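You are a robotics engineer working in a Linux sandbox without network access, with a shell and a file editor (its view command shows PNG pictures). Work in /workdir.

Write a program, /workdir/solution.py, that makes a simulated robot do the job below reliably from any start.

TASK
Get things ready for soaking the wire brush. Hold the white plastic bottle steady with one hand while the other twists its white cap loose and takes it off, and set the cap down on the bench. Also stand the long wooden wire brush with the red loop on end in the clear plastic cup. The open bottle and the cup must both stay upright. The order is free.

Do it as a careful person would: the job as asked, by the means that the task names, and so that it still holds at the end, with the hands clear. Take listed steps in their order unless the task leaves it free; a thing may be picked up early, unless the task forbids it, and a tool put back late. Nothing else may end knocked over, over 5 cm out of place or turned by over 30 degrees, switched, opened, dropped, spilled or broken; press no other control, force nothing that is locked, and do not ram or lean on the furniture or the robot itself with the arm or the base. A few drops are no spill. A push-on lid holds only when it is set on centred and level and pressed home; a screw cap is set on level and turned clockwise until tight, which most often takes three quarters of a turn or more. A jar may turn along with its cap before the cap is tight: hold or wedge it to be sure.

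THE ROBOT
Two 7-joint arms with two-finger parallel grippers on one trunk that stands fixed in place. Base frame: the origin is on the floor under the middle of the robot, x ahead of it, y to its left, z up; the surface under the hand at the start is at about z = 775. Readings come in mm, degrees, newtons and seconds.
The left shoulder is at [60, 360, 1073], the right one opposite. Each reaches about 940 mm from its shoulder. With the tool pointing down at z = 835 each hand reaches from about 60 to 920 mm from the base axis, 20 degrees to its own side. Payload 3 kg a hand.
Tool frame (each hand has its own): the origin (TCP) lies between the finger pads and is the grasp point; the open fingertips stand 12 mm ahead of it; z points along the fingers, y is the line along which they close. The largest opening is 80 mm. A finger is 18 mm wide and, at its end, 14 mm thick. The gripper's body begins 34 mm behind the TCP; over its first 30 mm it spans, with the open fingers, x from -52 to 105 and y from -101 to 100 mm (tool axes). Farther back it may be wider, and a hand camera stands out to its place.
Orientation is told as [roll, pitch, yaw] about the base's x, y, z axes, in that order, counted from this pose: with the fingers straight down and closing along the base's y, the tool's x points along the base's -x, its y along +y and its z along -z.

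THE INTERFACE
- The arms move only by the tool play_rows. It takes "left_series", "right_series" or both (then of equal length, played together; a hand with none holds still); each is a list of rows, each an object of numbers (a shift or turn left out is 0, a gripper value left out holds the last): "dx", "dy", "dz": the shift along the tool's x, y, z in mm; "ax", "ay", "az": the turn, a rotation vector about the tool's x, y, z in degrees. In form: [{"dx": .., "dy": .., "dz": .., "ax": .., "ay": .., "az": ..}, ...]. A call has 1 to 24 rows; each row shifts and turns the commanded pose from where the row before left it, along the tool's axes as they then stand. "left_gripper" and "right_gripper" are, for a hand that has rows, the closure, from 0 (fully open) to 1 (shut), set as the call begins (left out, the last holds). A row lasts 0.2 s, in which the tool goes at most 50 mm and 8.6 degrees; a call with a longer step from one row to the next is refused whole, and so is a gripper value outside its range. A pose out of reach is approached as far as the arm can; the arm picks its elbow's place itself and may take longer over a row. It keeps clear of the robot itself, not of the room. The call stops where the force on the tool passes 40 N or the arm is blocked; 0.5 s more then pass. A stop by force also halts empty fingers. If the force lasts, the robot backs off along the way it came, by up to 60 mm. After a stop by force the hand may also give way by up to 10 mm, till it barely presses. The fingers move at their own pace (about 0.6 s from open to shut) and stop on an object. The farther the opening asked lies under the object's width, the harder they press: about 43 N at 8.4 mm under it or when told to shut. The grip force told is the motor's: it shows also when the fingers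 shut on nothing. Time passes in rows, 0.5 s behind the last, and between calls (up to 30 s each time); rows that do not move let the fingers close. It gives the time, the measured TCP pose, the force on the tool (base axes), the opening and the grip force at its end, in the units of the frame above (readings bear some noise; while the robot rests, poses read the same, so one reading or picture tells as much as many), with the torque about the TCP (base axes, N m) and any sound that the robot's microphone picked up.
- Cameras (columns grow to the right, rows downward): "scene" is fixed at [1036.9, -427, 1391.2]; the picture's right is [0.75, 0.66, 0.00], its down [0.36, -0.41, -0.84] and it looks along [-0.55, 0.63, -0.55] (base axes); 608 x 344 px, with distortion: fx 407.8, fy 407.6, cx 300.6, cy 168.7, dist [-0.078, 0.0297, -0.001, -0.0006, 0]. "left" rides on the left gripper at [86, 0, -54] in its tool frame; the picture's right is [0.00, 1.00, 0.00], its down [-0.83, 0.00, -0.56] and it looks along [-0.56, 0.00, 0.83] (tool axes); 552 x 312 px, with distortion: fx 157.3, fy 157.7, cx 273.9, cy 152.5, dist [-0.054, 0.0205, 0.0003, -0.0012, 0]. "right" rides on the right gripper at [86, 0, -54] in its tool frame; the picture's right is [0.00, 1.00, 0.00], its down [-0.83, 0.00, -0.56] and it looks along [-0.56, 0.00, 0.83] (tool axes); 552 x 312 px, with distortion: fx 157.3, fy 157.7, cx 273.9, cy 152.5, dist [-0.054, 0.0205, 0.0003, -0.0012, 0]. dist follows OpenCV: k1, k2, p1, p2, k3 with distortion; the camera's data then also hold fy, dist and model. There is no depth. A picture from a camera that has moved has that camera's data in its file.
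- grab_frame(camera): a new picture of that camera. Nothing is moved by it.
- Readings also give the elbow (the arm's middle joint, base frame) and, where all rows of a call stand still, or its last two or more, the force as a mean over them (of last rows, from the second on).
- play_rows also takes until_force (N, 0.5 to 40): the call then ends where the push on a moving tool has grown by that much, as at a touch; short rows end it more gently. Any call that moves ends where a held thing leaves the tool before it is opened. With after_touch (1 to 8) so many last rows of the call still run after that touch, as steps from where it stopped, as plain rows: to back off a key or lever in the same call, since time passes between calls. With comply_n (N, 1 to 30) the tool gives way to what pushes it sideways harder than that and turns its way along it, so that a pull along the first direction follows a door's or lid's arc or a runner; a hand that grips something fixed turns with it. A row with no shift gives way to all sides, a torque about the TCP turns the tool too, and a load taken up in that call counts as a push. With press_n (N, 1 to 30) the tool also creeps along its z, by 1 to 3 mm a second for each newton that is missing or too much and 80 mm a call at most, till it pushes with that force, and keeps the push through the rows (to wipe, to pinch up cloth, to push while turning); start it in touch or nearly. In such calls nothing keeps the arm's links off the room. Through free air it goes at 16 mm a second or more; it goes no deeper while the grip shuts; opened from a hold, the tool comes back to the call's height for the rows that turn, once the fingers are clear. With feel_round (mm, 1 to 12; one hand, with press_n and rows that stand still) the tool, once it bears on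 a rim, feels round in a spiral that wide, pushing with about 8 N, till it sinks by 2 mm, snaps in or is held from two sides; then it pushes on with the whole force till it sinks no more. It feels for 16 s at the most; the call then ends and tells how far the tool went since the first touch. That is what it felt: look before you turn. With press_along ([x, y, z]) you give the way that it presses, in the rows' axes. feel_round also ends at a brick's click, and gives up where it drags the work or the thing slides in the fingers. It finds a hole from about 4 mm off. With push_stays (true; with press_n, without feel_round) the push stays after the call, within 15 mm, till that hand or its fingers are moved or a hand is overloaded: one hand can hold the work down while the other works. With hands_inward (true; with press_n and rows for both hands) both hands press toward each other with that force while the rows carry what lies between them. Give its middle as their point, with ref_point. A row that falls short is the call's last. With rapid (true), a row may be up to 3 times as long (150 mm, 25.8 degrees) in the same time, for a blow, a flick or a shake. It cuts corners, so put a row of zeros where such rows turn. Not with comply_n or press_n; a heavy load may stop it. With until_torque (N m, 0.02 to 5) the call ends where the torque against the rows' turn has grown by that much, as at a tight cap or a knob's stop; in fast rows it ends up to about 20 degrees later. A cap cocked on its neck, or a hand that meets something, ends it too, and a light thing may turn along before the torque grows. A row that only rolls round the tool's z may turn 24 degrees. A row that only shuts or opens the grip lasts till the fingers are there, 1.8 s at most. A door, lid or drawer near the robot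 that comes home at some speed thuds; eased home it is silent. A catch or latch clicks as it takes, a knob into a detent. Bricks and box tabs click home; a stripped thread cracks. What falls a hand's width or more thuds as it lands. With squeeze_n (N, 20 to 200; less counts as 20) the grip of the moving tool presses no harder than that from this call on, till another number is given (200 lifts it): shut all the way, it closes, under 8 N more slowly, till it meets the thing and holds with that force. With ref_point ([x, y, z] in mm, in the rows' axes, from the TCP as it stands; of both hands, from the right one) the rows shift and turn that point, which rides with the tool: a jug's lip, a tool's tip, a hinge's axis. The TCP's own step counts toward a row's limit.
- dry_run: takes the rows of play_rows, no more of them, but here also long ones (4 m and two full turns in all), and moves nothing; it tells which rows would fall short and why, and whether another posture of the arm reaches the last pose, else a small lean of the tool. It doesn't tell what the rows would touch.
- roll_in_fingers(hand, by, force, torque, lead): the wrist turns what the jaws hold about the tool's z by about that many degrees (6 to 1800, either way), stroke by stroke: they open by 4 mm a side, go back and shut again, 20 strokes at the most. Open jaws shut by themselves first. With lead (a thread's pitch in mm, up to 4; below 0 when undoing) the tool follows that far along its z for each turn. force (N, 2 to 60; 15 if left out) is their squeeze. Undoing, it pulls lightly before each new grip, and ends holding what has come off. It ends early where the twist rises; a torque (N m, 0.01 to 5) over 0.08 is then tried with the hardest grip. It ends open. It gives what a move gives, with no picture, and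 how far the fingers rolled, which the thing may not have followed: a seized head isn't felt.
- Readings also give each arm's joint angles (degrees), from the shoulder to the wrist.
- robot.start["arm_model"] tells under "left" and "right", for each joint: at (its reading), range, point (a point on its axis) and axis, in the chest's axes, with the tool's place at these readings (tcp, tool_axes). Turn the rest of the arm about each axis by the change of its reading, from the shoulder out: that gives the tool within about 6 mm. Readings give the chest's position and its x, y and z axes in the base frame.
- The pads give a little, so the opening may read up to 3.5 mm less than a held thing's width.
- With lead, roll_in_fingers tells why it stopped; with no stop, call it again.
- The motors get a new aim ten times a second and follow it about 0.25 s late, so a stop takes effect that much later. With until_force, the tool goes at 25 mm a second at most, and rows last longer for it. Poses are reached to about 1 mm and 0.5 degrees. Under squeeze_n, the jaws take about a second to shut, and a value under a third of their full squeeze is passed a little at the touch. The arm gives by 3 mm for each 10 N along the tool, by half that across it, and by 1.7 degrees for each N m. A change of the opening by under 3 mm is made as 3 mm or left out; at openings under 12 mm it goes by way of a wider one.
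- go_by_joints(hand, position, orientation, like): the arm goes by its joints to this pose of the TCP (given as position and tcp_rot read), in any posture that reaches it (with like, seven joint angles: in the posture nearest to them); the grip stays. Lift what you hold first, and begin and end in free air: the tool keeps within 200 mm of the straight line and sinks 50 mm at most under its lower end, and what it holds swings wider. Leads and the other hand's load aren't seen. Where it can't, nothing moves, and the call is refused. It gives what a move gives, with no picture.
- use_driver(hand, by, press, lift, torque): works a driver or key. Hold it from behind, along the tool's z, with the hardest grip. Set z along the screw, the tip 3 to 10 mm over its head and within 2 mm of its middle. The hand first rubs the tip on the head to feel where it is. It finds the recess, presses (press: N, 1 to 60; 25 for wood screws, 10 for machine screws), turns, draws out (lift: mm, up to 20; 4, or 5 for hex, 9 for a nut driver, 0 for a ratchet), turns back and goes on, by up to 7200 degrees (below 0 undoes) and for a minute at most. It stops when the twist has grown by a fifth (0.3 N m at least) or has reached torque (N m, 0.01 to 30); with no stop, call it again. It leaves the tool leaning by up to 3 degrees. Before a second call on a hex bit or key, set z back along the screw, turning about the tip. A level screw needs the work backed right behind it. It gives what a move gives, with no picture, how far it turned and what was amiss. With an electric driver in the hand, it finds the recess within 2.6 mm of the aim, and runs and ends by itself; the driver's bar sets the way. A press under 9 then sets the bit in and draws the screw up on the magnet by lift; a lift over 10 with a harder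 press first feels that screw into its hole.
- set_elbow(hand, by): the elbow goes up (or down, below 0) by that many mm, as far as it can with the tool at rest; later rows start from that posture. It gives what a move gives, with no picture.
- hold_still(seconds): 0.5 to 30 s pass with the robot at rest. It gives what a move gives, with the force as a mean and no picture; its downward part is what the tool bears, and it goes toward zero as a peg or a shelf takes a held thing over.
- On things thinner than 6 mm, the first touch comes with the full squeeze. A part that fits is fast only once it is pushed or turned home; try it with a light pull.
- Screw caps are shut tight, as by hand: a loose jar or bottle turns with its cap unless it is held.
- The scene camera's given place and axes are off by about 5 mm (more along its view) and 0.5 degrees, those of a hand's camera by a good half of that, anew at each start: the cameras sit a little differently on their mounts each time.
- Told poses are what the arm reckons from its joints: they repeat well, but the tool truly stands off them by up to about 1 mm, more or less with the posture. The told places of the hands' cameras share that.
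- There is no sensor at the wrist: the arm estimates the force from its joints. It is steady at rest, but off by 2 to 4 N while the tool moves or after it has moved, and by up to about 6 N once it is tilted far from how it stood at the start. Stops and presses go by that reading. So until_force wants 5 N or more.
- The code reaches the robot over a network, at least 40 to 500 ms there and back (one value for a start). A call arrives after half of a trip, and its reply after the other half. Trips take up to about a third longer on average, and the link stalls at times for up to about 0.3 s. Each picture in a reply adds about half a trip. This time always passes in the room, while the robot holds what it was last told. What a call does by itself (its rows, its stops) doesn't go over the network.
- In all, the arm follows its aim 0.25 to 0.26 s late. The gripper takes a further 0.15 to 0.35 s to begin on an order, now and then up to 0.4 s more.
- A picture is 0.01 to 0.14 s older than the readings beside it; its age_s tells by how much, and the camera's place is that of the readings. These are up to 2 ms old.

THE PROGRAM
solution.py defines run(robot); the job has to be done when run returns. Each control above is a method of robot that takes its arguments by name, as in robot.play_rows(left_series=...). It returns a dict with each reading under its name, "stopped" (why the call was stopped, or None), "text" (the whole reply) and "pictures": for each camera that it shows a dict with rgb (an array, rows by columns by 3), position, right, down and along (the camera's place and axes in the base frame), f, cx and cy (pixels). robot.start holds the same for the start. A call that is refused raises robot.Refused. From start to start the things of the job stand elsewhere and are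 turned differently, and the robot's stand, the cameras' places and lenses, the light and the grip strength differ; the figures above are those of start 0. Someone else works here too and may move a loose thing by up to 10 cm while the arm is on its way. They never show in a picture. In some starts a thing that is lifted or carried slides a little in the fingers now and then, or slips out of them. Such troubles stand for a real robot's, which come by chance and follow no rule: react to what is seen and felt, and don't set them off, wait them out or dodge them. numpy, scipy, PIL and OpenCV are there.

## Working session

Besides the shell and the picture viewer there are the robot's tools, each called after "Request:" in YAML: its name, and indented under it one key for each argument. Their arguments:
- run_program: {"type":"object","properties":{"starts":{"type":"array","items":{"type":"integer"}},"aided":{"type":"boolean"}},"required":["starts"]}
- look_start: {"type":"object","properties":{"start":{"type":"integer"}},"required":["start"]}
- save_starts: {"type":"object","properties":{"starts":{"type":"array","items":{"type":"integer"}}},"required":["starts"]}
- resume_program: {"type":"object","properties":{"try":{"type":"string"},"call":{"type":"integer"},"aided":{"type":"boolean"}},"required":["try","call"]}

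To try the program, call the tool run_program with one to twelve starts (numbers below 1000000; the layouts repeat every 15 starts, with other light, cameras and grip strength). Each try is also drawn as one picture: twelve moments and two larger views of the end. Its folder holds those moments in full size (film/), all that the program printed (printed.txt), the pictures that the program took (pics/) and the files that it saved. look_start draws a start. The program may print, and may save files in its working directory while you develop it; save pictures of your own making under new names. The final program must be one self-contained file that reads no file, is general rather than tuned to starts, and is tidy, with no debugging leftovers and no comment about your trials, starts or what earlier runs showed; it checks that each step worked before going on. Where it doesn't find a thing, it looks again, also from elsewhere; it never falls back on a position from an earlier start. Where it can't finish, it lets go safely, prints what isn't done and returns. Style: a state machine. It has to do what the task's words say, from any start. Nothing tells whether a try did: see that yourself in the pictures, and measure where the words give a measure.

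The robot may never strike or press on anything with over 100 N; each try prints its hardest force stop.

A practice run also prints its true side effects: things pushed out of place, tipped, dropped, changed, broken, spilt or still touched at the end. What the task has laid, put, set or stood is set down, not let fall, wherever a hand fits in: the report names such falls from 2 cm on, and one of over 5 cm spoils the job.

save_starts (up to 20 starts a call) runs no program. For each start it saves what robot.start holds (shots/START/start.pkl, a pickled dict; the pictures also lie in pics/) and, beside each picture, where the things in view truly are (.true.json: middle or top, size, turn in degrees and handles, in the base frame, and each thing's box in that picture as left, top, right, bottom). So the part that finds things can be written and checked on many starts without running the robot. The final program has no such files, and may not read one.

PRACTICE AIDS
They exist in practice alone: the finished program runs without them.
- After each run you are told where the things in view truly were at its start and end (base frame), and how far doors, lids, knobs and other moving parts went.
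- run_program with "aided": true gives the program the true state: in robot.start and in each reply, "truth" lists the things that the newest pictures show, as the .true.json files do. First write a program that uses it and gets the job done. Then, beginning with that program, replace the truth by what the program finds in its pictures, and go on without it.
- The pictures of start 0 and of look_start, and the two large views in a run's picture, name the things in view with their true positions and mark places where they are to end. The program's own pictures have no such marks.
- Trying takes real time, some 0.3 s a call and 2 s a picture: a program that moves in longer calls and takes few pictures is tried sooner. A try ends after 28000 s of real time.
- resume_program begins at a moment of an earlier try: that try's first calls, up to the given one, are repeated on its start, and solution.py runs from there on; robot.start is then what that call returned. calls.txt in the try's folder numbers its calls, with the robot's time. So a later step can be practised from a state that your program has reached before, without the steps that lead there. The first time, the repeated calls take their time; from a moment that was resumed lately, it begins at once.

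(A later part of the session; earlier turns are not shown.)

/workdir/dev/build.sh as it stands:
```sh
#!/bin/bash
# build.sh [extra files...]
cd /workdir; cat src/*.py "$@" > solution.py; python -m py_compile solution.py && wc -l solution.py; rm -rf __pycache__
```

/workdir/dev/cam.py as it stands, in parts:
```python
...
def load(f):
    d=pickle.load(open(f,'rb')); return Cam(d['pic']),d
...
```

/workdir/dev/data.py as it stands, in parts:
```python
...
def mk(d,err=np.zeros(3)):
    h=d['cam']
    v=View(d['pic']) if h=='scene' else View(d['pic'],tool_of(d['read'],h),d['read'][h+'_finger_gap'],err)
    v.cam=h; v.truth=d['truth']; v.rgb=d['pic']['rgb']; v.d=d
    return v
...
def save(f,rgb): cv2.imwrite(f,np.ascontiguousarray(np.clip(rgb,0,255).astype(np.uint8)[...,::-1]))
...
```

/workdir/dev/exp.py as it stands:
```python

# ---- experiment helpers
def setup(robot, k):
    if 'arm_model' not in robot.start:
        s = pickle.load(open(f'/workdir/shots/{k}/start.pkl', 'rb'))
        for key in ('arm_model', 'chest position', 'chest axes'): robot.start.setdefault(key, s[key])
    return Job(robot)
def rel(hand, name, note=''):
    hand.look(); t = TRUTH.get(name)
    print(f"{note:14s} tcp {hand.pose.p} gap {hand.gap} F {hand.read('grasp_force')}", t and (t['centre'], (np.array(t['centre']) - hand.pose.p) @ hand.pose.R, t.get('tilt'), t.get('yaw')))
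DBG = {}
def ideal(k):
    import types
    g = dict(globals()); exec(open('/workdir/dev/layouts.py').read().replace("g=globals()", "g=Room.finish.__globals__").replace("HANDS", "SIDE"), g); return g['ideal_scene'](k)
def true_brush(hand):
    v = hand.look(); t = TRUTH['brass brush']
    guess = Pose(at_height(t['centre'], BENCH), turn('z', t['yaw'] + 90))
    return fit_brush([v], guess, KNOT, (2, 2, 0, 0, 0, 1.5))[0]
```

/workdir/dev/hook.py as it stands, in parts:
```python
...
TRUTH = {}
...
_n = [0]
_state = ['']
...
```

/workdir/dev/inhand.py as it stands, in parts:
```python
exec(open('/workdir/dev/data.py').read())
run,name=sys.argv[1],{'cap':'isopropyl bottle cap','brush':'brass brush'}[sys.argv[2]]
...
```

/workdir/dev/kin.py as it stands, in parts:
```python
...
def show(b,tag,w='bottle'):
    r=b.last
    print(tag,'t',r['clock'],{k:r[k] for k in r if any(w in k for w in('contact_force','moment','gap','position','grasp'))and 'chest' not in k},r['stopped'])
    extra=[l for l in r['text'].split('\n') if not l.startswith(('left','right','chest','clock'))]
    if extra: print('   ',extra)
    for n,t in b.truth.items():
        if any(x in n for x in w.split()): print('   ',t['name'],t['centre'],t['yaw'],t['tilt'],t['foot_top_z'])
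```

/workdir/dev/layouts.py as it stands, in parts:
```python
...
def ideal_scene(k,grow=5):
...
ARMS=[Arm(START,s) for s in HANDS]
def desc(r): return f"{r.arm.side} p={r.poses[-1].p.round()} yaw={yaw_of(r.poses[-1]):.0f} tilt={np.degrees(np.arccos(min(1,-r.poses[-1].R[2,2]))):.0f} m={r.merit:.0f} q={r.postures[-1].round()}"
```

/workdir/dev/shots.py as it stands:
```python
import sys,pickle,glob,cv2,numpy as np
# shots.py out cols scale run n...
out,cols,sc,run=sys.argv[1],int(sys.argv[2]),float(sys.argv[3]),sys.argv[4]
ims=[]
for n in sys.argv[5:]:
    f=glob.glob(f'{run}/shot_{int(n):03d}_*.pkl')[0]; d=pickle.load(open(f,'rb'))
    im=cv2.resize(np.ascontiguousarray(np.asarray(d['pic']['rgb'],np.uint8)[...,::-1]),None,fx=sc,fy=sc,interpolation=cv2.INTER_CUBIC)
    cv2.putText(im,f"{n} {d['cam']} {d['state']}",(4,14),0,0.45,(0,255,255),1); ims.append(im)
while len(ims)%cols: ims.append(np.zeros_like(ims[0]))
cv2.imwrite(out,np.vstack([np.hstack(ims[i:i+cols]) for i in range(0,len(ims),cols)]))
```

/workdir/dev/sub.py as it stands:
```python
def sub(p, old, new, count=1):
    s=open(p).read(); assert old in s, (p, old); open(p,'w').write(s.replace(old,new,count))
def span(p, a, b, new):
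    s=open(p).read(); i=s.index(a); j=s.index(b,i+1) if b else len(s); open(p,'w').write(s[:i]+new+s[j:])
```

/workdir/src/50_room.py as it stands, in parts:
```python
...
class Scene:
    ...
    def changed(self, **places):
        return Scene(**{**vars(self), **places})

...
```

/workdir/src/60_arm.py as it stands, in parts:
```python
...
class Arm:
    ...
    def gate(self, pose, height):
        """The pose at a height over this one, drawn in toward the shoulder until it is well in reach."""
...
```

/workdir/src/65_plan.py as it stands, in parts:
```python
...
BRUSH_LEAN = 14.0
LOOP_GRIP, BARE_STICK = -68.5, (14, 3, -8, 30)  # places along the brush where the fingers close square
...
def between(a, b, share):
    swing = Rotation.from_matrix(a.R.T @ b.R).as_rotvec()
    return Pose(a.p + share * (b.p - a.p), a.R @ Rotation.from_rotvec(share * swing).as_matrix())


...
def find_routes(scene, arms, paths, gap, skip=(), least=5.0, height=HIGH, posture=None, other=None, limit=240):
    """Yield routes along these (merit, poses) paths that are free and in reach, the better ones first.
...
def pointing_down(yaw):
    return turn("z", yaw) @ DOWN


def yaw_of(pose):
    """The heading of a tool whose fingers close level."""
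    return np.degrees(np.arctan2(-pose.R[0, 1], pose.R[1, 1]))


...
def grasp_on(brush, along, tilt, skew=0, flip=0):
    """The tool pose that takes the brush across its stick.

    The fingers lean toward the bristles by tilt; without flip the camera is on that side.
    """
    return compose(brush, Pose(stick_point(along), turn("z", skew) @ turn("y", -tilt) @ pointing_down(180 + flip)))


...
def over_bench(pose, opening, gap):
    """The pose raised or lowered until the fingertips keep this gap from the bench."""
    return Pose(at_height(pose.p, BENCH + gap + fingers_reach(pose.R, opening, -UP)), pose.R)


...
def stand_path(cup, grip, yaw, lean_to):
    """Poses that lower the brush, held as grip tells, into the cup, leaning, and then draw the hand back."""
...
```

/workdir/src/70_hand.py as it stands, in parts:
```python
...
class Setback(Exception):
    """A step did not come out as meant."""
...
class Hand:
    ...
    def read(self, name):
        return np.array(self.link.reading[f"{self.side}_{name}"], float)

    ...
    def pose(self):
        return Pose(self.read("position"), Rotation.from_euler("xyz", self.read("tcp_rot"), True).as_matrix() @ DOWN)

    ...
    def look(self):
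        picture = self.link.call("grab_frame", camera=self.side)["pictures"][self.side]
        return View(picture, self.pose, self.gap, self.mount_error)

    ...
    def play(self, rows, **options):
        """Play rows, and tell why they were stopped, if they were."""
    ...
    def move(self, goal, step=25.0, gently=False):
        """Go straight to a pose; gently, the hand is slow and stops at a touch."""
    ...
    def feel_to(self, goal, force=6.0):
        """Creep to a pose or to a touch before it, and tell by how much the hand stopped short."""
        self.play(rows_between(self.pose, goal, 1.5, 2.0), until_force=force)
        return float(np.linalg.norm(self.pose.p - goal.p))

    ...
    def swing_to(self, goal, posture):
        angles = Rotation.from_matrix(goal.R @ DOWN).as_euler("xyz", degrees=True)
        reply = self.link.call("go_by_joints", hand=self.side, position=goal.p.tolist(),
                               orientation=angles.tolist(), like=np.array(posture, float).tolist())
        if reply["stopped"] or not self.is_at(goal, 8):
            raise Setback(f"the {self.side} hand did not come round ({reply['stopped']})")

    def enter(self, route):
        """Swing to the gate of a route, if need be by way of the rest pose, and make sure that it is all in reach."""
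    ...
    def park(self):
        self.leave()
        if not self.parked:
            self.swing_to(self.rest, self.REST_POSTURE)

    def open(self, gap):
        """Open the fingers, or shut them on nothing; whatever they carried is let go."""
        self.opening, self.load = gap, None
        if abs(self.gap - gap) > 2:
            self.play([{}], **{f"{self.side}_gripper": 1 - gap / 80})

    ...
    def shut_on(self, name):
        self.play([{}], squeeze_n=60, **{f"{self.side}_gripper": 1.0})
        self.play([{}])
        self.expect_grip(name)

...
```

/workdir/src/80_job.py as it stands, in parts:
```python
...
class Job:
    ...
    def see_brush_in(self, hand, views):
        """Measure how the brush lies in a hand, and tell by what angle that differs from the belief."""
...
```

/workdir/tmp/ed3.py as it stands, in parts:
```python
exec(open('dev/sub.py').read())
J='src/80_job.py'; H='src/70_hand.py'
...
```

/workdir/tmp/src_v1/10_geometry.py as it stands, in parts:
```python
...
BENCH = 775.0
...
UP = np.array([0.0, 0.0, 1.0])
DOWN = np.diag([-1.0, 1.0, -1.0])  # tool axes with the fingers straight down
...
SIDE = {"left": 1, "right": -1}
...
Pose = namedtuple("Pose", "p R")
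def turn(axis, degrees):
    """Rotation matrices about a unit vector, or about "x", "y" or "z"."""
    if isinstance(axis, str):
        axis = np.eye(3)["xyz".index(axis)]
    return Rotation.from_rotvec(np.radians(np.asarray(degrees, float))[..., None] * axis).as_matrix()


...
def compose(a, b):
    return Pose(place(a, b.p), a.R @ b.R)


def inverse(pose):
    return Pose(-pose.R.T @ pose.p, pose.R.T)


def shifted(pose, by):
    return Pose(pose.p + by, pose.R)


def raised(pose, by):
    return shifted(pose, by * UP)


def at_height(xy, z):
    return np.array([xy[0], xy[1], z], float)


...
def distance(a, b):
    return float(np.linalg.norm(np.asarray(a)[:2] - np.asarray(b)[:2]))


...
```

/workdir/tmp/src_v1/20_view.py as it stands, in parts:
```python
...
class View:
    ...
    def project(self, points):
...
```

Request:
resume_program:
  try: "runs/026_start13"
  call: 287
  aided: true

```text
start 13: the program ran to its end; ended at 514 s after 6 calls; force stops 0; side effects: brass brush on the floor; picture: runs/027_start13/film.png
truly, at the start (base frame, mm): isopropyl bottle middle [595.0, 76.0, 854.0], turned 10.0 degrees; brass brush middle [803.0, 54.0, 786.0], turned 0.0 degrees; rinse cup middle [707.0, -27.0, 830.0], turned -29.0 degrees; isopropyl bottle cap middle [595.0, 76.0, 928.0], turned 10.0 degrees; filament dryer lid middle [670.0, -290.0, 888.0], turned to -0.0 degrees (shut 0.0, open 100.0); grey filament spool middle [572.0, 264.0, 808.0], turned -10.0 degrees; filament dryer plug middle [490.0, -190.0, 830.0], turned -6.0 degrees; filament dryer middle [685.0, -290.0, 808.0], turned 90.0 degrees; silver filament spool middle [580.0, 466.0, 808.0], turned -57.0 degrees; filament dryer start button middle [818.0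, -192.0, 819.0], slid to -0.0 (shut 0.0, open 4.0); filament dryer cord middle [490.0, -337.0, 790.0]; filament dryer heat dial middle [823.0, -325.0, 824.0], turned to 0.0 degrees (shut 0.0, open 120.0); red filament spool middle [773.0, 276.0, 808.0], turned -12.0 degrees
truly, at the end (base frame, mm): isopropyl bottle middle [562.0, 75.0, 854.0], turned 10.0 degrees; brass brush middle [80.0, -283.0, 90.0], turned -107.0 degrees; rinse cup middle [691.0, 43.0, 830.0], turned -31.0 degrees; filament dryer lid middle [670.0, -290.0, 888.0], turned to -0.0 degrees (shut 0.0, open 100.0); filament dryer plug middle [490.0, -190.0, 830.0], turned -6.0 degrees; filament dryer cord middle [490.0, -337.0, 790.0]; filament dryer middle [685.0, -290.0, 808.0], turned 90.0 degrees; silver filament spool middle [580.0, 466.0, 808.0], turned -57.0 degrees; empty spool middle [600.0, -584.0, 836.0], turned 10.0 degrees
truly, parts that move: filament dryer lid turns from 0 (shut) to 100 (open) degrees: -0 at the start, -0 to -0 on the way, -0 at the end; filament dryer start button slides from 0 (shut) to 4 (open) mm: -0 at the start, -0 to -0 on the way, -0 at the end; filament dryer heat dial turns from 0 (shut) to 120 (open) degrees: 0 at the start, 0 to 0 on the way, 0 at the end; winder take up turntable turns from 0 (shut) to 360 (open) degrees: -0 at the start, -0 to -0 on the way, -0 at the end; flush cutters handle turns from 0 (shut) to 19 (open) degrees: -0 at the start, -0 to -0 on the way, -0 at the end; flush cutters handle turns from 0 (shut) to 19 (open) degrees: -0 at the start, -0 to -0 on the way, -0 at the end; flush cutters handle turns from 0 (shut) to 19 (open) degrees: -0 at the start, -0 to -0 on the way, -0 at the end; filament dryer power switch turns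 from 0 (shut) to 44 (open) degrees: -0 at the start, -0 to -0 on the way, -0 at the end
gate           tcp [ 717.1  -56.4 1180.4] gap 25.9 F 44.9 ([712.0, 12.0, 1170.0], array([55.5, -1.8, 41.6]), 4, 1.0)
rows 0.25      tcp [ 637.7 -162.1 1180.5] gap 25.9 F 44.9 ([610.0, -102.0, 1162.0], array([54.9, -2.1, 41.2]), 10, 22.0)
rows 0.5       tcp [ 558.5 -268.5 1181.1] gap 25.9 F 45.6 ([513.0, -224.0, 1154.0], array([55.3, -1.6, 41.5]), 18, 44.0)
the right hand was stopped in row 4 (right hand): the held thing left the tool; the commanded pose is now the measured one [ 518.9 -320.7 1179.9]
```

```bash
cd /workdir && cat > tmp/e1.py <<'EOF'
def run(robot):
    job = setup(robot, 13); hand = job.hands['right']; N = 'brass brush'
    start = hand.pose
    try:
        for s in (0.5, 1):
            hand.move(Pose(start.p, between(start, hand.rest, s).R)); rel(hand, N, f'turn {s}')
        for a in (30, 60):
            hand.move(Pose(start.p, hand.rest.R @ turn('y', -a))); rel(hand, N, f'pitch {a}')
        hand.move(start); rel(hand, N, 'back')
        for s in (0.3, 0.6, 0.3, 0, 0.3, 0.6):
            hand.move(Pose(between(start, hand.rest, s).p, start.R)); rel(hand, N, f'shift {s}')
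    except Setback as e: print(e, hand.pose.p, hand.link.reading['clock'], hand.link.reading['text'][-600:])
EOF
dev/build.sh dev/hook.py dev/exp.py tmp/e1.py
```

```text
1761 solution.py
```

Request:
resume_program:
  try: "runs/026_start13"
  call: 287
  aided: true

```text
start 13: the program ran to its end; ended at 535 s after 22 calls; force stops 0; side effects: brass brush was dropped, not set down; picture: runs/028_start13/film.png
truly, at the start (base frame, mm): isopropyl bottle middle [595.0, 76.0, 854.0], turned 10.0 degrees; brass brush middle [803.0, 54.0, 786.0], turned 0.0 degrees; rinse cup middle [707.0, -27.0, 830.0], turned -29.0 degrees; isopropyl bottle cap middle [595.0, 76.0, 928.0], turned 10.0 degrees; filament dryer lid middle [670.0, -290.0, 888.0], turned to -0.0 degrees (shut 0.0, open 100.0); grey filament spool middle [572.0, 264.0, 808.0], turned -10.0 degrees; filament dryer plug middle [490.0, -190.0, 830.0], turned -6.0 degrees; filament dryer middle [685.0, -290.0, 808.0], turned 90.0 degrees; silver filament spool middle [580.0, 466.0, 808.0], turned -57.0 degrees; filament dryer start button middle [818.0, -192.0, 819.0], slid to -0.0 (shut 0.0, open 4.0); filament dryer cord middle [490.0, -337.0, 790.0]; filament dryer heat dial middle [823.0, -325.0, 824.0], turned to 0.0 degrees (shut 0.0, open 120.0); red filament spool middle [773.0, 276.0, 808.0], turned -12.0 degrees
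truly, at the end (base frame, mm): isopropyl bottle middle [562.0, 75.0, 854.0], turned 10.0 degrees; brass brush middle [793.0, -63.0, 786.0], turned -148.0 degrees; rinse cup middle [691.0, 47.0, 830.0], turned -39.0 degrees; filament dryer lid middle [670.0, -290.0, 888.0], turned to -0.0 degrees (shut 0.0, open 100.0); filament dryer plug middle [490.0, -190.0, 830.0], turned -6.0 degrees; filament dryer cord middle [490.0, -337.0, 790.0]; filament dryer middle [685.0, -290.0, 808.0], turned 90.0 degrees; silver filament spool middle [580.0, 466.0, 808.0], turned -57.0 degrees; empty spool middle [600.0, -584.0, 836.0], turned 10.0 degrees; isopropyl bottle cap middle [517.0, -75.0, 783.0], turned -60.0 degrees; filament dryer heat dial middle [823.0, -325.0, 824.0], turned to 0.0 degrees (shut 0.0, open 120.0)
truly, parts that move: filament dryer lid turns from 0 (shut) to 100 (open) degrees: -0 at the start, -0 to -0 on the way, -0 at the end; filament dryer start button slides from 0 (shut) to 4 (open) mm: -0 at the start, -0 to -0 on the way, -0 at the end; filament dryer heat dial turns from 0 (shut) to 120 (open) degrees: 0 at the start, 0 to 0 on the way, 0 at the end; flush cutters handle turns from 0 (shut) to 19 (open) degrees: -0 at the start, -0 to -0 on the way, -0 at the end; flush cutters handle turns from 0 (shut) to 19 (open) degrees: -0 at the start, -0 to -0 on the way, -0 at the end; filament dryer power switch turns from 0 (shut) to 44 (open) degrees: -0 at the start, -0 to -0 on the way, -0 at the end
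turn 0.5       tcp [ 728.8  -51.  1141.1] gap 0.0 F 30.8 ([793.0, -63.0, 786.0], array([-141.1,    1.7,  332.3]), 0, -148.0)
turn 1         tcp [ 729.1  -51.6 1140.9] gap 0.0 F 30.9 ([793.0, -63.0, 786.0], array([-62.6, -12.1, 355.1]), 0, -148.0)
pitch 30       tcp [ 729.1  -50.5 1141. ] gap 0.0 F 30.7 ([793.0, -63.0, 786.0], array([123.3, -13.2, 339. ]), 0, -148.0)
pitch 60       tcp [ 728.6  -52.1 1141.1] gap 0.0 F 30.9 ([793.0, -63.0, 786.0], array([273.7, -10.9, 235.2]), 0, -148.0)
back           tcp [ 729.2  -50.3 1141.2] gap 0.0 F 30.9 ([793.0, -63.0, 786.0], array([-181. ,   62.1,  306.3]), 0, -148.0)
shift 0.3      tcp [ 630.3 -180.3 1152.8] gap 0.0 F 30.9 ([793.0, -63.0, 786.0], array([-75.9, 164.9, 376.6]), 0, -148.0)
shift 0.6      tcp [ 532.2 -308.4 1164.3] gap 0.0 F 31.3 ([793.0, -63.0, 786.0], array([ 24.5, 272.4, 443.3]), 0, -148.0)
shift 0.3      tcp [ 629.6 -179.1 1152. ] gap 0.0 F 31.1 ([793.0, -63.0, 786.0], array([-76.1, 168.4, 374.1]), 0, -148.0)
shift 0        tcp [ 728.7  -51.6 1140.9] gap 0.0 F 31.0 ([793.0, -63.0, 786.0], array([-180. ,   64.2,  306.1]), 0, -148.0)
shift 0.3      tcp [ 630.  -179.8 1152.1] gap 0.0 F 31.4 ([793.0, -63.0, 786.0], array([-78.5, 167.9, 374. ]), 0, -148.0)
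shift 0.6      tcp [ 531.6 -308.3 1165.1] gap 0.0 F 31.0 ([793.0, -63.0, 786.0], array([ 24.8, 272.3, 444.4]), 0, -148.0)
```

```bash
cd /workdir && cat > tmp/e1.py <<'EOF'
def run(robot):
    job = setup(robot, 13); hand = job.hands['right']; N = 'brass brush'
    hand.calibrate; g0 = hand.pose; b0 = true_brush(hand); G = compose(inverse(b0), g0)
    wig = [{'dy': 15}] * 2 + [{'dy': -15}] * 4 + [{'dy': 15}] * 2 + [{'dz': -15}] * 2 + [{'dz': 15}] * 2
    for squeeze in (60, 20, 60, 20, 60, 20):
        b = true_brush(hand)
        if distance(b.p, b0.p) > 30 or TRUTH[N]['tilt'] > 8: print('lost', TRUTH[N]); break
        g = compose(b, G); g = Pose(at_height(g.p, g0.p[2]), g.R)
        hand.move(raised(g, 20)); hand.feel_to(g)
        hand.play([{}], squeeze_n=squeeze, right_gripper=1.0); hand.play([{}]); gaps = [hand.gap]; t0 = hand.link.reading['clock']
        try:
            hand.move(raised(g0, 30), step=8)
            for i in range(10):
                st = hand.play(wig * 2); gaps.append(hand.gap)
                if st: raise Setback(st)
            rel(hand, N, 'end')
            hand.move(raised(g0, 8)); hand.feel_to(g0)
        except Setback as e: print('DROP', round(hand.link.reading['clock'] - t0))
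        print(squeeze, gaps)
        hand.open(42); hand.move(raised(g0, 30))
EOF
dev/build.sh dev/hook.py dev/exp.py tmp/e1.py
```

```text
1769 solution.py
```

Request:
resume_program:
  try: "runs/026_start13"
  call: 280
  aided: true

```text
start 13: the program ran to its end; ended at 636 s after 128 calls; force stops 0; side effects: none; picture: runs/029_start13/film.png
truly, at the start (base frame, mm): isopropyl bottle middle [595.0, 76.0, 854.0], turned 10.0 degrees; brass brush middle [803.0, 54.0, 786.0], turned 0.0 degrees; rinse cup middle [707.0, -27.0, 830.0], turned -29.0 degrees; isopropyl bottle cap middle [595.0, 76.0, 928.0], turned 10.0 degrees; filament dryer lid middle [670.0, -290.0, 888.0], turned to -0.0 degrees (shut 0.0, open 100.0); grey filament spool middle [572.0, 264.0, 808.0], turned -10.0 degrees; filament dryer plug middle [490.0, -190.0, 830.0], turned -6.0 degrees; filament dryer middle [685.0, -290.0, 808.0], turned 90.0 degrees; silver filament spool middle [580.0, 466.0, 808.0], turned -57.0 degrees; filament dryer start button middle [818.0, -192.0, 819.0], slid to -0.0 (shut 0.0, open 4.0); filament dryer cord middle [490.0, -337.0, 790.0]; filament dryer heat dial middle [823.0, -325.0, 824.0], turned to 0.0 degrees (shut 0.0, open 120.0); red filament spool middle [773.0, 276.0, 808.0], turned -12.0 degrees
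truly, at the end (base frame, mm): isopropyl bottle middle [562.0, 75.0, 854.0], turned 10.0 degrees; brass brush middle [800.0, 54.0, 786.0], turned 1.0 degrees; rinse cup middle [691.0, 43.0, 830.0], turned -31.0 degrees; flush cutters handle middle [876.0, 102.0, 780.0], turned to -0.0 degrees (shut 0.0, open 19.0); flush cutters handle middle [905.0, 83.0, 780.0], turned to -0.0 degrees (shut 0.0, open 19.0); spent desiccant canister middle [890.0, -150.0, 801.0], turned 70.0 degrees; filament dryer start button middle [818.0, -192.0, 819.0], slid to -0.0 (shut 0.0, open 4.0); spent desiccant canister middle [940.0, -150.0, 801.0], turned 70.0 degrees; flush cutters middle [889.0, 155.0, 780.0], turned 57.0 degrees; flush cutters middle [918.0, 136.0, 780.0], turned 57.0 degrees; red filament spool middle [773.0, 276.0, 808.0], turned -12.0 degrees; isopropyl bottle cap middle [517.0, -75.0, 783.0], turned -60.0 degrees; filament dryer middle [685.0, -290.0, 808.0], turned 90.0 degrees; filament dryer heat dial middle [823.0, -325.0, 824.0], turned to 0.0 degrees (shut 0.0, open 120.0); filament dryer lid middle [670.0, -290.0, 888.0], turned to -0.0 degrees (shut 0.0, open 100.0); grey filament spool middle [572.0, 264.0, 808.0], turned -10.0 degrees
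truly, parts that move: filament dryer lid turns from 0 (shut) to 100 (open) degrees: -0 at the start, -0 to -0 on the way, -0 at the end; filament dryer start button slides from 0 (shut) to 4 (open) mm: -0 at the start, -0 to -0 on the way, -0 at the end; filament dryer heat dial turns from 0 (shut) to 120 (open) degrees: 0 at the start, 0 to 0 on the way, 0 at the end; winder take up turntable turns from 0 (shut) to 360 (open) degrees: -0 at the start, -0 to -0 on the way, -0 at the end; flush cutters handle turns from 0 (shut) to 19 (open) degrees: -0 at the start, -0 to -0 on the way, -0 at the end; flush cutters handle turns from 0 (shut) to 19 (open) degrees: -0 at the start, -0 to -0 on the way, -0 at the end; flush cutters handle turns from 0 (shut) to 19 (open) degrees: -0 at the start, -0 to -0 on the way, -0 at the end; filament dryer power switch turns from 0 (shut) to 44 (open) degrees: -0 at the start, -0 to -0 on the way, -0 at the end
end            tcp [817.3 -14.  821.7] gap 25.7 F 44.9 ([811.0, 54.0, 811.0], array([55.3, -2.2, 41.4]), 3, 2.0)
60 [26.3, 25.7, 25.7, 25.7, 25.7, 25.7, 25.7, 25.7, 25.7, 25.7, 25.7]
end            tcp [816.6 -14.1 821.7] gap 26.7 F 16.9 ([813.0, 55.0, 814.0], array([57.5,  0.8, 39.3]), 2, 0.0)
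20 [26.7, 26.7, 26.7, 26.7, 26.7, 26.7, 26.7, 26.7, 26.7, 26.7, 26.7]
end            tcp [820.1 -19.1 821.8] gap 26.3 F 45.1 ([817.0, 49.0, 816.0], array([57.3,  0.5, 37.3]), 1, -1.0)
60 [26.3, 26.3, 26.3, 26.3, 26.3, 26.3, 26.3, 26.3, 26.3, 26.3, 26.3]
end            tcp [820.  -16.2 821.3] gap 26.7 F 17.9 ([817.0, 51.0, 816.0], array([56.6,  0.5, 36.7]), 0, -1.0)
20 [26.7, 26.7, 26.7, 26.7, 26.7, 26.7, 26.7, 26.7, 26.7, 26.7, 26.7]
end            tcp [819.5 -19.3 821.3] gap 26.3 F 45.5 ([816.0, 49.0, 816.0], array([57.8,  0.7, 36.9]), 0, -1.0)
60 [26.3, 26.3, 26.3, 26.3, 26.3, 26.3, 26.3, 26.3, 26.3, 26.3, 26.3]
end            tcp [818.4 -17.7 821.5] gap 26.5 F 17.4 ([813.0, 51.0, 814.0], array([57.3, -1.4, 39. ]), 3, 1.0)
20 [26.7, 26.7, 26.7, 26.5, 26.5, 26.5, 26.5, 26.5, 26.5, 26.5, 26.5]
```

```bash
cd /workdir && cat dev/layouts.py; for r in runs/010_start* runs/011_start* runs/022_start* runs/026_start*; do grep -h '^truth' $r/log.txt | python3 -c "
import sys,re,numpy as np
L=[np.array([[float(x) for x in m.split(',')] for m in re.findall(r'\[([^\]]*)\]',l)]) for l in sys.stdin]
L=[l for l in L if len(l)==4]
o=[]
for a,b in zip(L,L[1:]):
    for i,n in ((0,'bottle'),(1,'cup'),(3,'brush')):
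        d=b[i]-a[i]
        if np.hypot(*d[:2])>20 and abs(d[2])<3 and b[i][2]<860: o.append(f'{n} {d[:2]}')
print('$r',*o)"; done
```

```text
LAY={0:((530,115),(698,-48),(803,104,0),(0,0)),1:((376,-45),(538,32),(845,7,-79),(-150,0)),2:((557,-117),(618,29),(847,-133,-88),(-50,-100)),
3:((638,74),(705,-78),(883,-49,-102),(0,-50)),4:((652,-35),(635,102),(896,56,-86),(-50,0)),5:((410,-97),(427,80),(808,-57,-107),(-100,-50)),
6:((541,-86),(713,69),(531,91,79),(0,-50)),7:((525,48),(606,-88),(779,-55,-107),(-100,-50)),8:((520,-97),(652,-16),(823,-90,76),(0,-100)),
9:((409,81),(536,73),(819,-82,-87),(-100,-50)),10:((603,-7),(837,-40),(753,4,0),(-50,-100)),11:((581,-125),(715,-54),(595,54,92),(0,-100)),
12:((523,19),(642,40),(846,-54,80),(-50,-50)),13:((595,76),(707,-27),(803,54,0),(0,-50)),14:((411,81),(470,-91),(845,-1,-71),(-100,-50))}
def ideal_scene(k,grow=5):
    b,c,br,off=LAY[k]; o=np.array([*off,0.])
    r=Room.__new__(Room)
    index = np.stack(np.meshgrid(*map(np.arange, r.SHAPE[:2]), [0], indexing="ij"), -1)[:, :, 0]
    r.cells=r.CORNER+r.CELL*index; x,y,_=np.moveaxis(r.cells-o,-1,0)
    r.bench=(x>450)&(x<1080); r.views=[]
    r.blocks=r._blocks_at(r.DRYER_BULK,3,660+o[0],-240+o[1],0)
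    r.blocks+=[cylinder(np.array([x,y,0])+o,101,841) for x,y in((572,314),(773,326),(975,320),(580,516),(780,525))]
    r.blocks+=[cylinder(np.array([x,y,0])+o,23,827) for x,y in((890,-100),(940,-100))]
    r.blocks+=[Block(Pose(o+[490,-140,0],np.eye(3)),np.array([35,35]),3,855),Block(Pose(o+[920,165,0],np.eye(3)),np.array([60,50]),3,800)]
    r._canisters=lambda t:[]; r._carve=lambda s:r._heights([])+np.pad([[5]],((0,199),(0,259))); g=globals(); mc=g['mean_cue']; g['mean_cue']=lambda *a:np.ones(r.SHAPE[:2]); r.finish([]); g['mean_cue']=mc
    return Scene(r,at_height(b,775),at_height(c,775),Pose(at_height(br,775),turn('z',br[2]+90)))
START=pickle.load(open('/workdir/shots/0/start.pkl','rb'))
ARMS=[Arm(START,s) for s in HANDS]
def desc(r): return f"{r.arm.side} p={r.poses[-1].p.round()} yaw={yaw_of(r.poses[-1]):.0f} tilt={np.degrees(np.arccos(min(1,-r.poses[-1].R[2,2]))):.0f} m={r.merit:.0f} q={r.postures[-1].round()}"
runs/010_start0 brush [ 10. -86.]
runs/010_start5 brush [16. 52.]
runs/011_start1
runs/011_start2 bottle [ 0. 33.] brush [ 2. 22.]
runs/011_start4 bottle [-94.  34.] bottle [ 91. -33.]
runs/011_start9 brush [-33.   0.]
runs/022_start3 bottle [-29.  15.]
runs/022_start6 brush [-11. -46.]
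runs/022_start7 brush [31. 40.]
runs/022_start8
runs/026_start10 bottle [-29. -17.]
runs/026_start11 brush [  6. -31.]
runs/026_start12 brush [-90. -35.]
runs/026_start13 bottle [-33.  -2.] cup [-16.  70.]
runs/026_start14 brush [-66.  -7.]
```

```bash
cd /workdir && awk '$2>362 && $2<372' runs/026_start14/calls.txt; cat > tmp/e1.py <<'EOF'
def run(robot):
    job = setup(robot, 14); job.prepare = None; hand = job.hands['right']; N = 'brass brush'; sc = ideal(14).changed(brush=None, cap=None)
    other = job.hands['left']; other.move(raised(other.pose, 60)); other.swing_to(other.rest, other.REST_POSTURE)
    rnd = np.random.default_rng(3); _state[0] = 'drop'
    for i in range(14):
        try:
            hand.move(Pose(at_height(hand.pose.p, 960), hand.pose.R))
            yaw = yaw_of(hand.pose) if i else 170
            drop = Pose(np.array([690, -25, 1000.0]) , pointing_down(yaw))
            hand.move(drop)
            hand.move(Pose(drop.p, drop.R @ turn('y', rnd.uniform(-35, 35)) @ turn('x', rnd.uniform(-20, 20))))
        except Setback as e: print(e)
        hand.open(80); hand.play([{}] * 6)
        for x, y, z in ((560, -110, 1090), (740, -110, 1090), (650, 60, 1090)):
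            hand.swing_to(Pose(np.array([x, y, z], float), DOWN), hand.REST_POSTURE); hand.look()
        t = TRUTH[N]; print(i, _n[0], t['centre'], t['size'], t['yaw'], t['tilt'], t.get('foot_top_z'))
        c = np.array(t['centre']); b = Pose(at_height(c, BENCH), turn('z', t['yaw'] + 90))
        paths = [(-0.2 * abs(tl) - 0.1 * abs(a) - 0.5 * abs(s), [raised(g, 100), g]) for a in (0, 12, -12, 25, -25) for tl in range(-40, 41, 8) for f in (0, 180) for s in (0, 10, -10)
                 for g in [over_bench(compose(b, Pose(np.array([a, 0, 0.]), turn('z', s) @ turn('y', -tl) @ pointing_down(f))), 50, 2.5)]]
        r = next(find_routes(sc, [hand.arm], paths, 50, (), 2), None)
        if r is None or c[2] > 800 or c[2] < 770: print('no regrasp'); break
        try:
            hand.enter(r); hand.move(r.poses[1]); hand.feel_to(r.poses[2], 10); hand.shut_on('brush')
        except Setback as e: print(e)
EOF
dev/build.sh dev/hook.py dev/exp.py tmp/e1.py
```

```text
203 363.4 s play_rows
204 363.7 s grab_frame
205 364.1 s grab_frame
206 366.4 s play_rows
207 367.4 s play_rows
208 370.6 s play_rows
209 370.9 s grab_frame
1773 solution.py
```

Request:
resume_program:
  try: "runs/026_start14"
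  call: 208
  aided: true

```text
start 14: the program ran to its end; ended at 396 s after 14 calls; force stops 0; side effects: none; picture: runs/030_start14/film.png
truly, at the start (base frame, mm): isopropyl bottle middle [411.0, 81.0, 854.0], turned -62.0 degrees; brass brush middle [845.0, -1.0, 786.0], turned -71.0 degrees; rinse cup middle [470.0, -91.0, 830.0], turned -2.0 degrees; filament dryer lid middle [570.0, -290.0, 888.0], turned to -0.0 degrees (shut 0.0, open 100.0); filament dryer start button middle [718.0, -192.0, 819.0], slid to -0.0 (shut 0.0, open 4.0); filament dryer middle [585.0, -290.0, 808.0], turned 90.0 degrees; filament dryer heat dial middle [723.0, -325.0, 824.0], turned to 0.0 degrees (shut 0.0, open 120.0); red filament spool middle [673.0, 276.0, 808.0], turned -12.0 degrees; spent desiccant canister middle [790.0, -150.0, 801.0], turned 70.0 degrees; grey filament spool middle [472.0, 264.0, 808.0], turned -10.0 degrees; orange filament spool middle [683.0, 477.0, 808.0], turned -71.0 degrees; filament dryer power switch middle [730.0, -384.0, 822.0], turned to -0.0 degrees (shut 0.0, open 44.0); silver filament spool middle [480.0, 466.0, 808.0], turned -57.0 degrees; filament dryer plug middle [390.0, -190.0, 830.0], turned -6.0 degrees; spent desiccant canister middle [840.0, -150.0, 801.0], turned 70.0 degrees; isopropyl bottle cap middle [411.0, 81.0, 928.0], turned -62.0 degrees
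truly, at the end (base frame, mm): isopropyl bottle middle [410.0, 81.0, 854.0], turned -65.0 degrees; brass brush middle [626.0, -109.0, 786.0], turned -112.0 degrees; rinse cup middle [470.0, -91.0, 830.0], turned -2.0 degrees; isopropyl bottle cap middle [580.0, 42.0, 783.0], turned -146.0 degrees; flush cutters handle middle [776.0, 102.0, 780.0], turned to -0.0 degrees (shut 0.0, open 19.0); flush cutters handle middle [805.0, 83.0, 780.0], turned to -0.0 degrees (shut 0.0, open 19.0); red filament spool middle [673.0, 276.0, 808.0], turned -12.0 degrees; flush cutters middle [789.0, 155.0, 780.0], turned 57.0 degrees; flush cutters middle [818.0, 136.0, 780.0], turned 57.0 degrees; filament dryer start button middle [718.0, -192.0, 819.0], slid to -0.0 (shut 0.0, open 4.0); silver filament spool middle [480.0, 466.0, 808.0], turned -57.0 degrees; spent desiccant canister middle [790.0, -150.0, 801.0], turned 70.0 degrees; grey filament spool middle [472.0, 264.0, 808.0], turned -10.0 degrees; spent desiccant canister middle [840.0, -150.0, 801.0], turned 70.0 degrees; filament dryer lid middle [570.0, -290.0, 888.0], turned to -0.0 degrees (shut 0.0, open 100.0); yellow filament spool middle [878.0, 274.0, 808.0], turned -39.0 degrees
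truly, parts that move: filament dryer lid turns from 0 (shut) to 100 (open) degrees: -0 at the start, -0 to -0 on the way, -0 at the end; filament dryer start button slides from 0 (shut) to 4 (open) mm: -0 at the start, -0 to -0 on the way, -0 at the end; filament dryer heat dial turns from 0 (shut) to 120 (open) degrees: 0 at the start, 0 to 0 on the way, 0 at the end; filament dryer power switch turns from 0 (shut) to 44 (open) degrees: -0 at the start, -0 to -0 on the way, -0 at the end; winder take up turntable turns from 0 (shut) to 360 (open) degrees: -0 at the start, -0 to -0 on the way, -0 at the end; flush cutters handle turns from 0 (shut) to 19 (open) degrees: -0 at the start, -0 to -0 on the way, -0 at the end; flush cutters handle turns from 0 (shut) to 19 (open) degrees: -0 at the start, -0 to -0 on the way, -0 at the end; flush cutters handle turns from 0 (shut) to 19 (open) degrees: -0 at the start, -0 to -0 on the way, -0 at the end
the right hand fell short
0 3 [626.0, -109.0, 786.0] [41.0, 208.0, 22.0] -112.0 0 [775.0, 796.0]
no regrasp
```

```bash
cd /workdir && cat > tmp/e1.py <<'EOF'
def run(robot):
    job = setup(robot, 14); hand = job.hands['right']; N = 'brass brush'; sc = ideal(14).changed(brush=None, cap=None)
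    other = job.hands['left']; other.move(raised(other.pose, 60)); other.swing_to(other.rest, other.REST_POSTURE)
    _state[0] = 'drop'
    hand.load = 'brush'; hand.grip = inverse(grasp_on(Pose(np.zeros(3), np.eye(3)), LOOP_GRIP, 14)); job.see_brush_in(hand, [hand.look()])
    hand.move(hand.arm.gate(hand.pose, 1180))
    global BRUSH_LEAN; BRUSH_LEAN = 20
    paths = []
    for yaw, lean_to in itertools.product(range(-180, 180, 12), (0, 180)):
        p = stand_path(np.array([760, -20, BENCH]), hand.grip, yaw, lean_to); b = compose(p[2], hand.grip)
        if b.R[2, 2] < 0: paths.append((-20 * abs(b.R[1, 0]) * 3, p))
    r = next(find_routes(sc, [hand.arm], paths, 42, (), 8, 1180))
    hand.enter(r)
    for p in r.poses[1:3]: hand.move(p)
    hand.feel_to(raised(r.poses[3], -12)); print(compose(hand.pose, hand.grip).R); hand.open(80); hand.move(shifted(hand.pose, -120 * hand.pose.R[:, 2] + 60 * UP), step=40); hand.move(raised(hand.pose, 150)); hand.park()
    for h in (other, hand):
        for x in (380, 560, 740):
            h.swing_to(Pose(np.array([x, SIDE[h.side] * 110, 1090], float), DOWN), h.REST_POSTURE); h.look()
        h.park()
    t = TRUTH[N]; print(t); c = np.array(t['centre'])
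    for dx, dy, yaw in ((0, 0, 0), (-40, 0, 90), (-40, 0, -90), (-60, 0, 0), (60, 0, 0)):
        hand.swing_to(Pose(at_height(c + [dx, dy, 0], 1100), pointing_down(yaw)), hand.REST_POSTURE) if abs(dx) + abs(dy) == 0 else None
        try: hand.move(Pose(at_height(c + [dx, dy, 0], 900), pointing_down(yaw))); hand.look(); hand.move(raised(hand.pose, 60))
        except Setback as e: print(e)
EOF
dev/build.sh dev/hook.py dev/exp.py tmp/e1.py
```

```text
1773 solution.py
```

Request:
resume_program:
  try: "runs/026_start14"
  call: 208
  aided: true

```text
start 14: the program crashed; ended at 380 s after 4 calls; force stops 0; side effects: brass brush is still touched; picture: runs/031_start14/film.png
truly, at the start (base frame, mm): isopropyl bottle middle [411.0, 81.0, 854.0], turned -62.0 degrees; brass brush middle [845.0, -1.0, 786.0], turned -71.0 degrees; rinse cup middle [470.0, -91.0, 830.0], turned -2.0 degrees; filament dryer lid middle [570.0, -290.0, 888.0], turned to -0.0 degrees (shut 0.0, open 100.0); filament dryer start button middle [718.0, -192.0, 819.0], slid to -0.0 (shut 0.0, open 4.0); filament dryer middle [585.0, -290.0, 808.0], turned 90.0 degrees; filament dryer heat dial middle [723.0, -325.0, 824.0], turned to 0.0 degrees (shut 0.0, open 120.0); red filament spool middle [673.0, 276.0, 808.0], turned -12.0 degrees; spent desiccant canister middle [790.0, -150.0, 801.0], turned 70.0 degrees; grey filament spool middle [472.0, 264.0, 808.0], turned -10.0 degrees; orange filament spool middle [683.0, 477.0, 808.0], turned -71.0 degrees; filament dryer power switch middle [730.0, -384.0, 822.0], turned to -0.0 degrees (shut 0.0, open 44.0); silver filament spool middle [480.0, 466.0, 808.0], turned -57.0 degrees; filament dryer plug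 middle [390.0, -190.0, 830.0], turned -6.0 degrees; spent desiccant canister middle [840.0, -150.0, 801.0], turned 70.0 degrees; isopropyl bottle cap middle [411.0, 81.0, 928.0], turned -62.0 degrees
truly, at the end (base frame, mm): isopropyl bottle middle [410.0, 81.0, 854.0], turned -65.0 degrees; brass brush middle [780.0, -8.0, 1177.0], turned -72.0 degrees; rinse cup middle [470.0, -91.0, 830.0], turned -2.0 degrees; silver filament spool middle [480.0, 466.0, 808.0], turned -57.0 degrees; filament dryer start button middle [718.0, -192.0, 819.0], slid to -0.0 (shut 0.0, open 4.0); spent desiccant canister middle [790.0, -150.0, 801.0], turned 70.0 degrees; spent desiccant canister middle [840.0, -150.0, 801.0], turned 70.0 degrees; filament dryer lid middle [570.0, -290.0, 888.0], turned to -0.0 degrees (shut 0.0, open 100.0); white filament spool middle [475.0, 667.0, 808.0], turned -92.0 degrees; isopropyl bottle cap middle [580.0, 42.0, 783.0], turned -146.0 degrees; flush cutters handle middle [805.0, 83.0, 780.0], turned to -0.0 degrees (shut 0.0, open 19.0); flush cutters handle middle [776.0, 102.0, 780.0], turned to -0.0 degrees (shut 0.0, open 19.0); grey filament spool middle [472.0, 264.0, 808.0], turned -10.0 degrees; flush cutters middle [818.0, 136.0, 780.0], turned 57.0 degrees; flush cutters middle [789.0, 155.0, 780.0], turned 57.0 degrees
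truly, parts that move: filament dryer lid turns from 0 (shut) to 100 (open) degrees: -0 at the start, -0 to -0 on the way, -0 at the end; filament dryer start button slides from 0 (shut) to 4 (open) mm: -0 at the start, -0 to -0 on the way, -0 at the end; filament dryer heat dial turns from 0 (shut) to 120 (open) degrees: 0 at the start, 0 to 0 on the way, 0 at the end; filament dryer power switch turns from 0 (shut) to 44 (open) degrees: -0 at the start, -0 to -0 on the way, -0 at the end; flush cutters handle turns from 0 (shut) to 19 (open) degrees: -0 at the start, -0 to -0 on the way, -0 at the end; flush cutters handle turns from 0 (shut) to 19 (open) degrees: -0 at the start, -0 to -0 on the way, -0 at the end
Traceback (most recent call last):
  File "solution.py", line 1761, in run
    r = next(find_routes(sc, [hand.arm], paths, 42, (), 8, 1180))
StopIteration
```

```bash
cd /workdir && python - <<'EOF'
exec(open('dev/sub.py').read())
span('tmp/e1.py',"    global BRUSH_LEAN","    for h in (other, hand):","""    b0 = compose(hand.pose, hand.grip); paths = []
    for d, roll in itertools.product(range(0, 360, 20), (120, -120, 135, -135, 110, -110)):
        b = Pose(np.array([700, -20, 1010.0]), turn('z', d) @ turn('x', roll)); g = compose(b, inverse(hand.grip))
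        paths.append((0.5 * abs(roll), [g]))
    r = next(find_routes(sc, [hand.arm], paths, 80, (), 3, 1180))
    hand.enter(r); hand.move(r.poses[1]); print(compose(hand.pose, hand.grip).R)
    hand.open(80); hand.move(shifted(hand.pose, -100 * hand.pose.R[:, 2] * [1, 1, 0] + 20 * UP), step=45); hand.move(raised(hand.pose, 150)); hand.park()
""")
EOF
cat > tmp/t.py <<'EOF'
exec(open('/workdir/dev/data.py').read()); exec(open('/workdir/dev/layouts.py').read())
sc=ideal_scene(14).changed(brush=None); grip=inverse(grasp_on(Pose(np.zeros(3), np.eye(3)), LOOP_GRIP, 14)); paths=[]
for d, roll in itertools.product(range(0, 360, 20), (120, -120, 135, -135, 110, -110)):
    b = Pose(np.array([700, -20, 1010.0]), turn('z', d) @ turn('x', roll)); g = compose(b, inverse(grip))
    paths.append((0.5 * abs(roll), [g]))
for r in itertools.islice(find_routes(sc, [ARMS[1]], paths, 80, (), 3, 1180),3): print(desc(r))
EOF
python tmp/t.py; dev/build.sh dev/hook.py dev/exp.py tmp/e1.py
```

```text
right p=[ 706.   48. 1003.] yaw=-100 tilt=109 m=86 q=[  56.   50.  -12.   87. -109.   86.   56.]
right p=[ 658.  -75. 1011.] yaw=60 tilt=109 m=84 q=[  36.   29.    4.  122. -131.   92. -120.]
right p=[ 768.  -29. 1011.] yaw=-180 tilt=109 m=82 q=[  6.  69.   6.  52.  99. 103. -34.]
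1771 solution.py
```

Request:
resume_program:
  try: "runs/026_start14"
  call: 208
  aided: true

```text
start 14: the program ran to its end; ended at 453 s after 42 calls; force stops 0; side effects: none; picture: runs/032_start14/film.png
truly, at the start (base frame, mm): isopropyl bottle middle [411.0, 81.0, 854.0], turned -62.0 degrees; brass brush middle [845.0, -1.0, 786.0], turned -71.0 degrees; rinse cup middle [470.0, -91.0, 830.0], turned -2.0 degrees; filament dryer lid middle [570.0, -290.0, 888.0], turned to -0.0 degrees (shut 0.0, open 100.0); filament dryer start button middle [718.0, -192.0, 819.0], slid to -0.0 (shut 0.0, open 4.0); filament dryer middle [585.0, -290.0, 808.0], turned 90.0 degrees; filament dryer heat dial middle [723.0, -325.0, 824.0], turned to 0.0 degrees (shut 0.0, open 120.0); red filament spool middle [673.0, 276.0, 808.0], turned -12.0 degrees; spent desiccant canister middle [790.0, -150.0, 801.0], turned 70.0 degrees; grey filament spool middle [472.0, 264.0, 808.0], turned -10.0 degrees; orange filament spool middle [683.0, 477.0, 808.0], turned -71.0 degrees; filament dryer power switch middle [730.0, -384.0, 822.0], turned to -0.0 degrees (shut 0.0, open 44.0); silver filament spool middle [480.0, 466.0, 808.0], turned -57.0 degrees; filament dryer plug middle [390.0, -190.0, 830.0], turned -6.0 degrees; spent desiccant canister middle [840.0, -150.0, 801.0], turned 70.0 degrees; isopropyl bottle cap middle [411.0, 81.0, 928.0], turned -62.0 degrees
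truly, at the end (base frame, mm): isopropyl bottle middle [410.0, 81.0, 854.0], turned -65.0 degrees; brass brush middle [652.0, 56.0, 786.0], turned -136.0 degrees; rinse cup middle [470.0, -91.0, 830.0], turned -2.0 degrees; flush cutters handle middle [776.0, 102.0, 780.0], turned to -0.0 degrees (shut 0.0, open 19.0); flush cutters handle middle [805.0, 83.0, 780.0], turned to -0.0 degrees (shut 0.0, open 19.0); flush cutters middle [789.0, 155.0, 780.0], turned 57.0 degrees; flush cutters middle [818.0, 136.0, 780.0], turned 57.0 degrees; red filament spool middle [673.0, 276.0, 808.0], turned -12.0 degrees; spent desiccant canister middle [790.0, -150.0, 801.0], turned 70.0 degrees; filament dryer start button middle [718.0, -192.0, 819.0], slid to -0.0 (shut 0.0, open 4.0); spent desiccant canister middle [840.0, -150.0, 801.0], turned 70.0 degrees; yellow filament spool middle [878.0, 274.0, 808.0], turned -39.0 degrees; grey filament spool middle [472.0, 264.0, 808.0], turned -10.0 degrees; silver filament spool middle [480.0, 466.0, 808.0], turned -57.0 degrees; filament dryer lid middle [570.0, -290.0, 888.0], turned to -0.0 degrees (shut 0.0, open 100.0); filament dryer middle [585.0, -290.0, 808.0], turned 90.0 degrees
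truly, parts that move: filament dryer lid turns from 0 (shut) to 100 (open) degrees: -0 at the start, -0 to -0 on the way, -0 at the end; filament dryer start button slides from 0 (shut) to 4 (open) mm: -0 at the start, -0 to -0 on the way, -0 at the end; filament dryer heat dial turns from 0 (shut) to 120 (open) degrees: 0 at the start, 0 to 0 on the way, 0 at the end; filament dryer power switch turns from 0 (shut) to 44 (open) degrees: -0 at the start, -0 to -0 on the way, -0 at the end; flush cutters handle turns from 0 (shut) to 19 (open) degrees: -0 at the start, -0 to -0 on the way, -0 at the end; flush cutters handle turns from 0 (shut) to 19 (open) degrees: -0 at the start, -0 to -0 on the way, -0 at the end; winder take up turntable turns from 0 (shut) to 360 (open) degrees: -0 at the start, -0 to -0 on the way, -0 at the end; flush cutters handle turns from 0 (shut) to 19 (open) degrees: -0 at the start, -0 to -0 on the way, -0 at the end
[[-0.2 -0.3 -0.9]
 [-1.   0.1  0.2]
 [-0.   0.9 -0.3]]
{'name': 'brass brush', 'centre': [652.0, 56.0, 786.0], 'size': [41.0, 208.0, 22.0], 'yaw': -136.0, 'tilt': 0, 'foot_top_z': [775.0, 796.0]}
```

```bash
cd /workdir && python - <<'EOF'
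import pickle,glob
fs=sorted(glob.glob('runs/011_start9/shot_*.pkl')); print(len(fs))
last=None
for f in fs:
    d=pickle.load(open(f,'rb')); t=d['truth']['brass brush']
    if t!=last: print(f[-17:],d['state'],t['centre'],t['yaw'],t['tilt'],t['size'])
    last=t
EOF
```

```text
106
shot_001_left.pkl prepare [819.0, -82.0, 786.0] -87.0 0 [41.0, 208.0, 22.0]
shot_053_left.pkl survey [822.0, -64.0, 786.0] -102.0 0 [41.0, 208.0, 22.0]
hot_075_right.pkl take_brush [821.0, -63.0, 885.0] -100.0 9 [41.0, 208.0, 22.0]
shot_076_left.pkl survey [789.0, -64.0, 786.0] -123.0 0 [41.0, 208.0, 22.0]
hot_098_right.pkl take_brush [783.0, -62.0, 847.0] -126.0 26 [41.0, 208.0, 22.0]
shot_099_left.pkl stand_brush [560.0, 51.0, 1056.0] -145.0 78 [41.0, 208.0, 22.0]
shot_101_left.pkl survey [463.0, 86.0, 790.0] -151.0 64 [41.0, 208.0, 22.0]
```

```bash
cd /workdir && python dev/shots.py tmp/a0.png 3 3 runs/011_start9 101 102 104; python - <<'EOF'
exec(open('/workdir/dev/data.py').read())
ims=[]
for n in (101,102,104,105):
    d=pickle.load(open(glob.glob(f'runs/011_start9/shot_{n}_*.pkl')[0],'rb')); v=mk(d); u=v.project(np.array([463,86,790.])).astype(int)
    im=np.pad(np.asarray(v.rgb),((80,80),(80,80),(0,0)))[u[1]:u[1]+160,u[0]:u[0]+160]; ims.append(cv2.resize(im,None,fx=2.2,fy=2.2,interpolation=cv2.INTER_CUBIC))
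save('tmp/a.png',np.hstack(ims))
EOF
```

```text
(no output)
```

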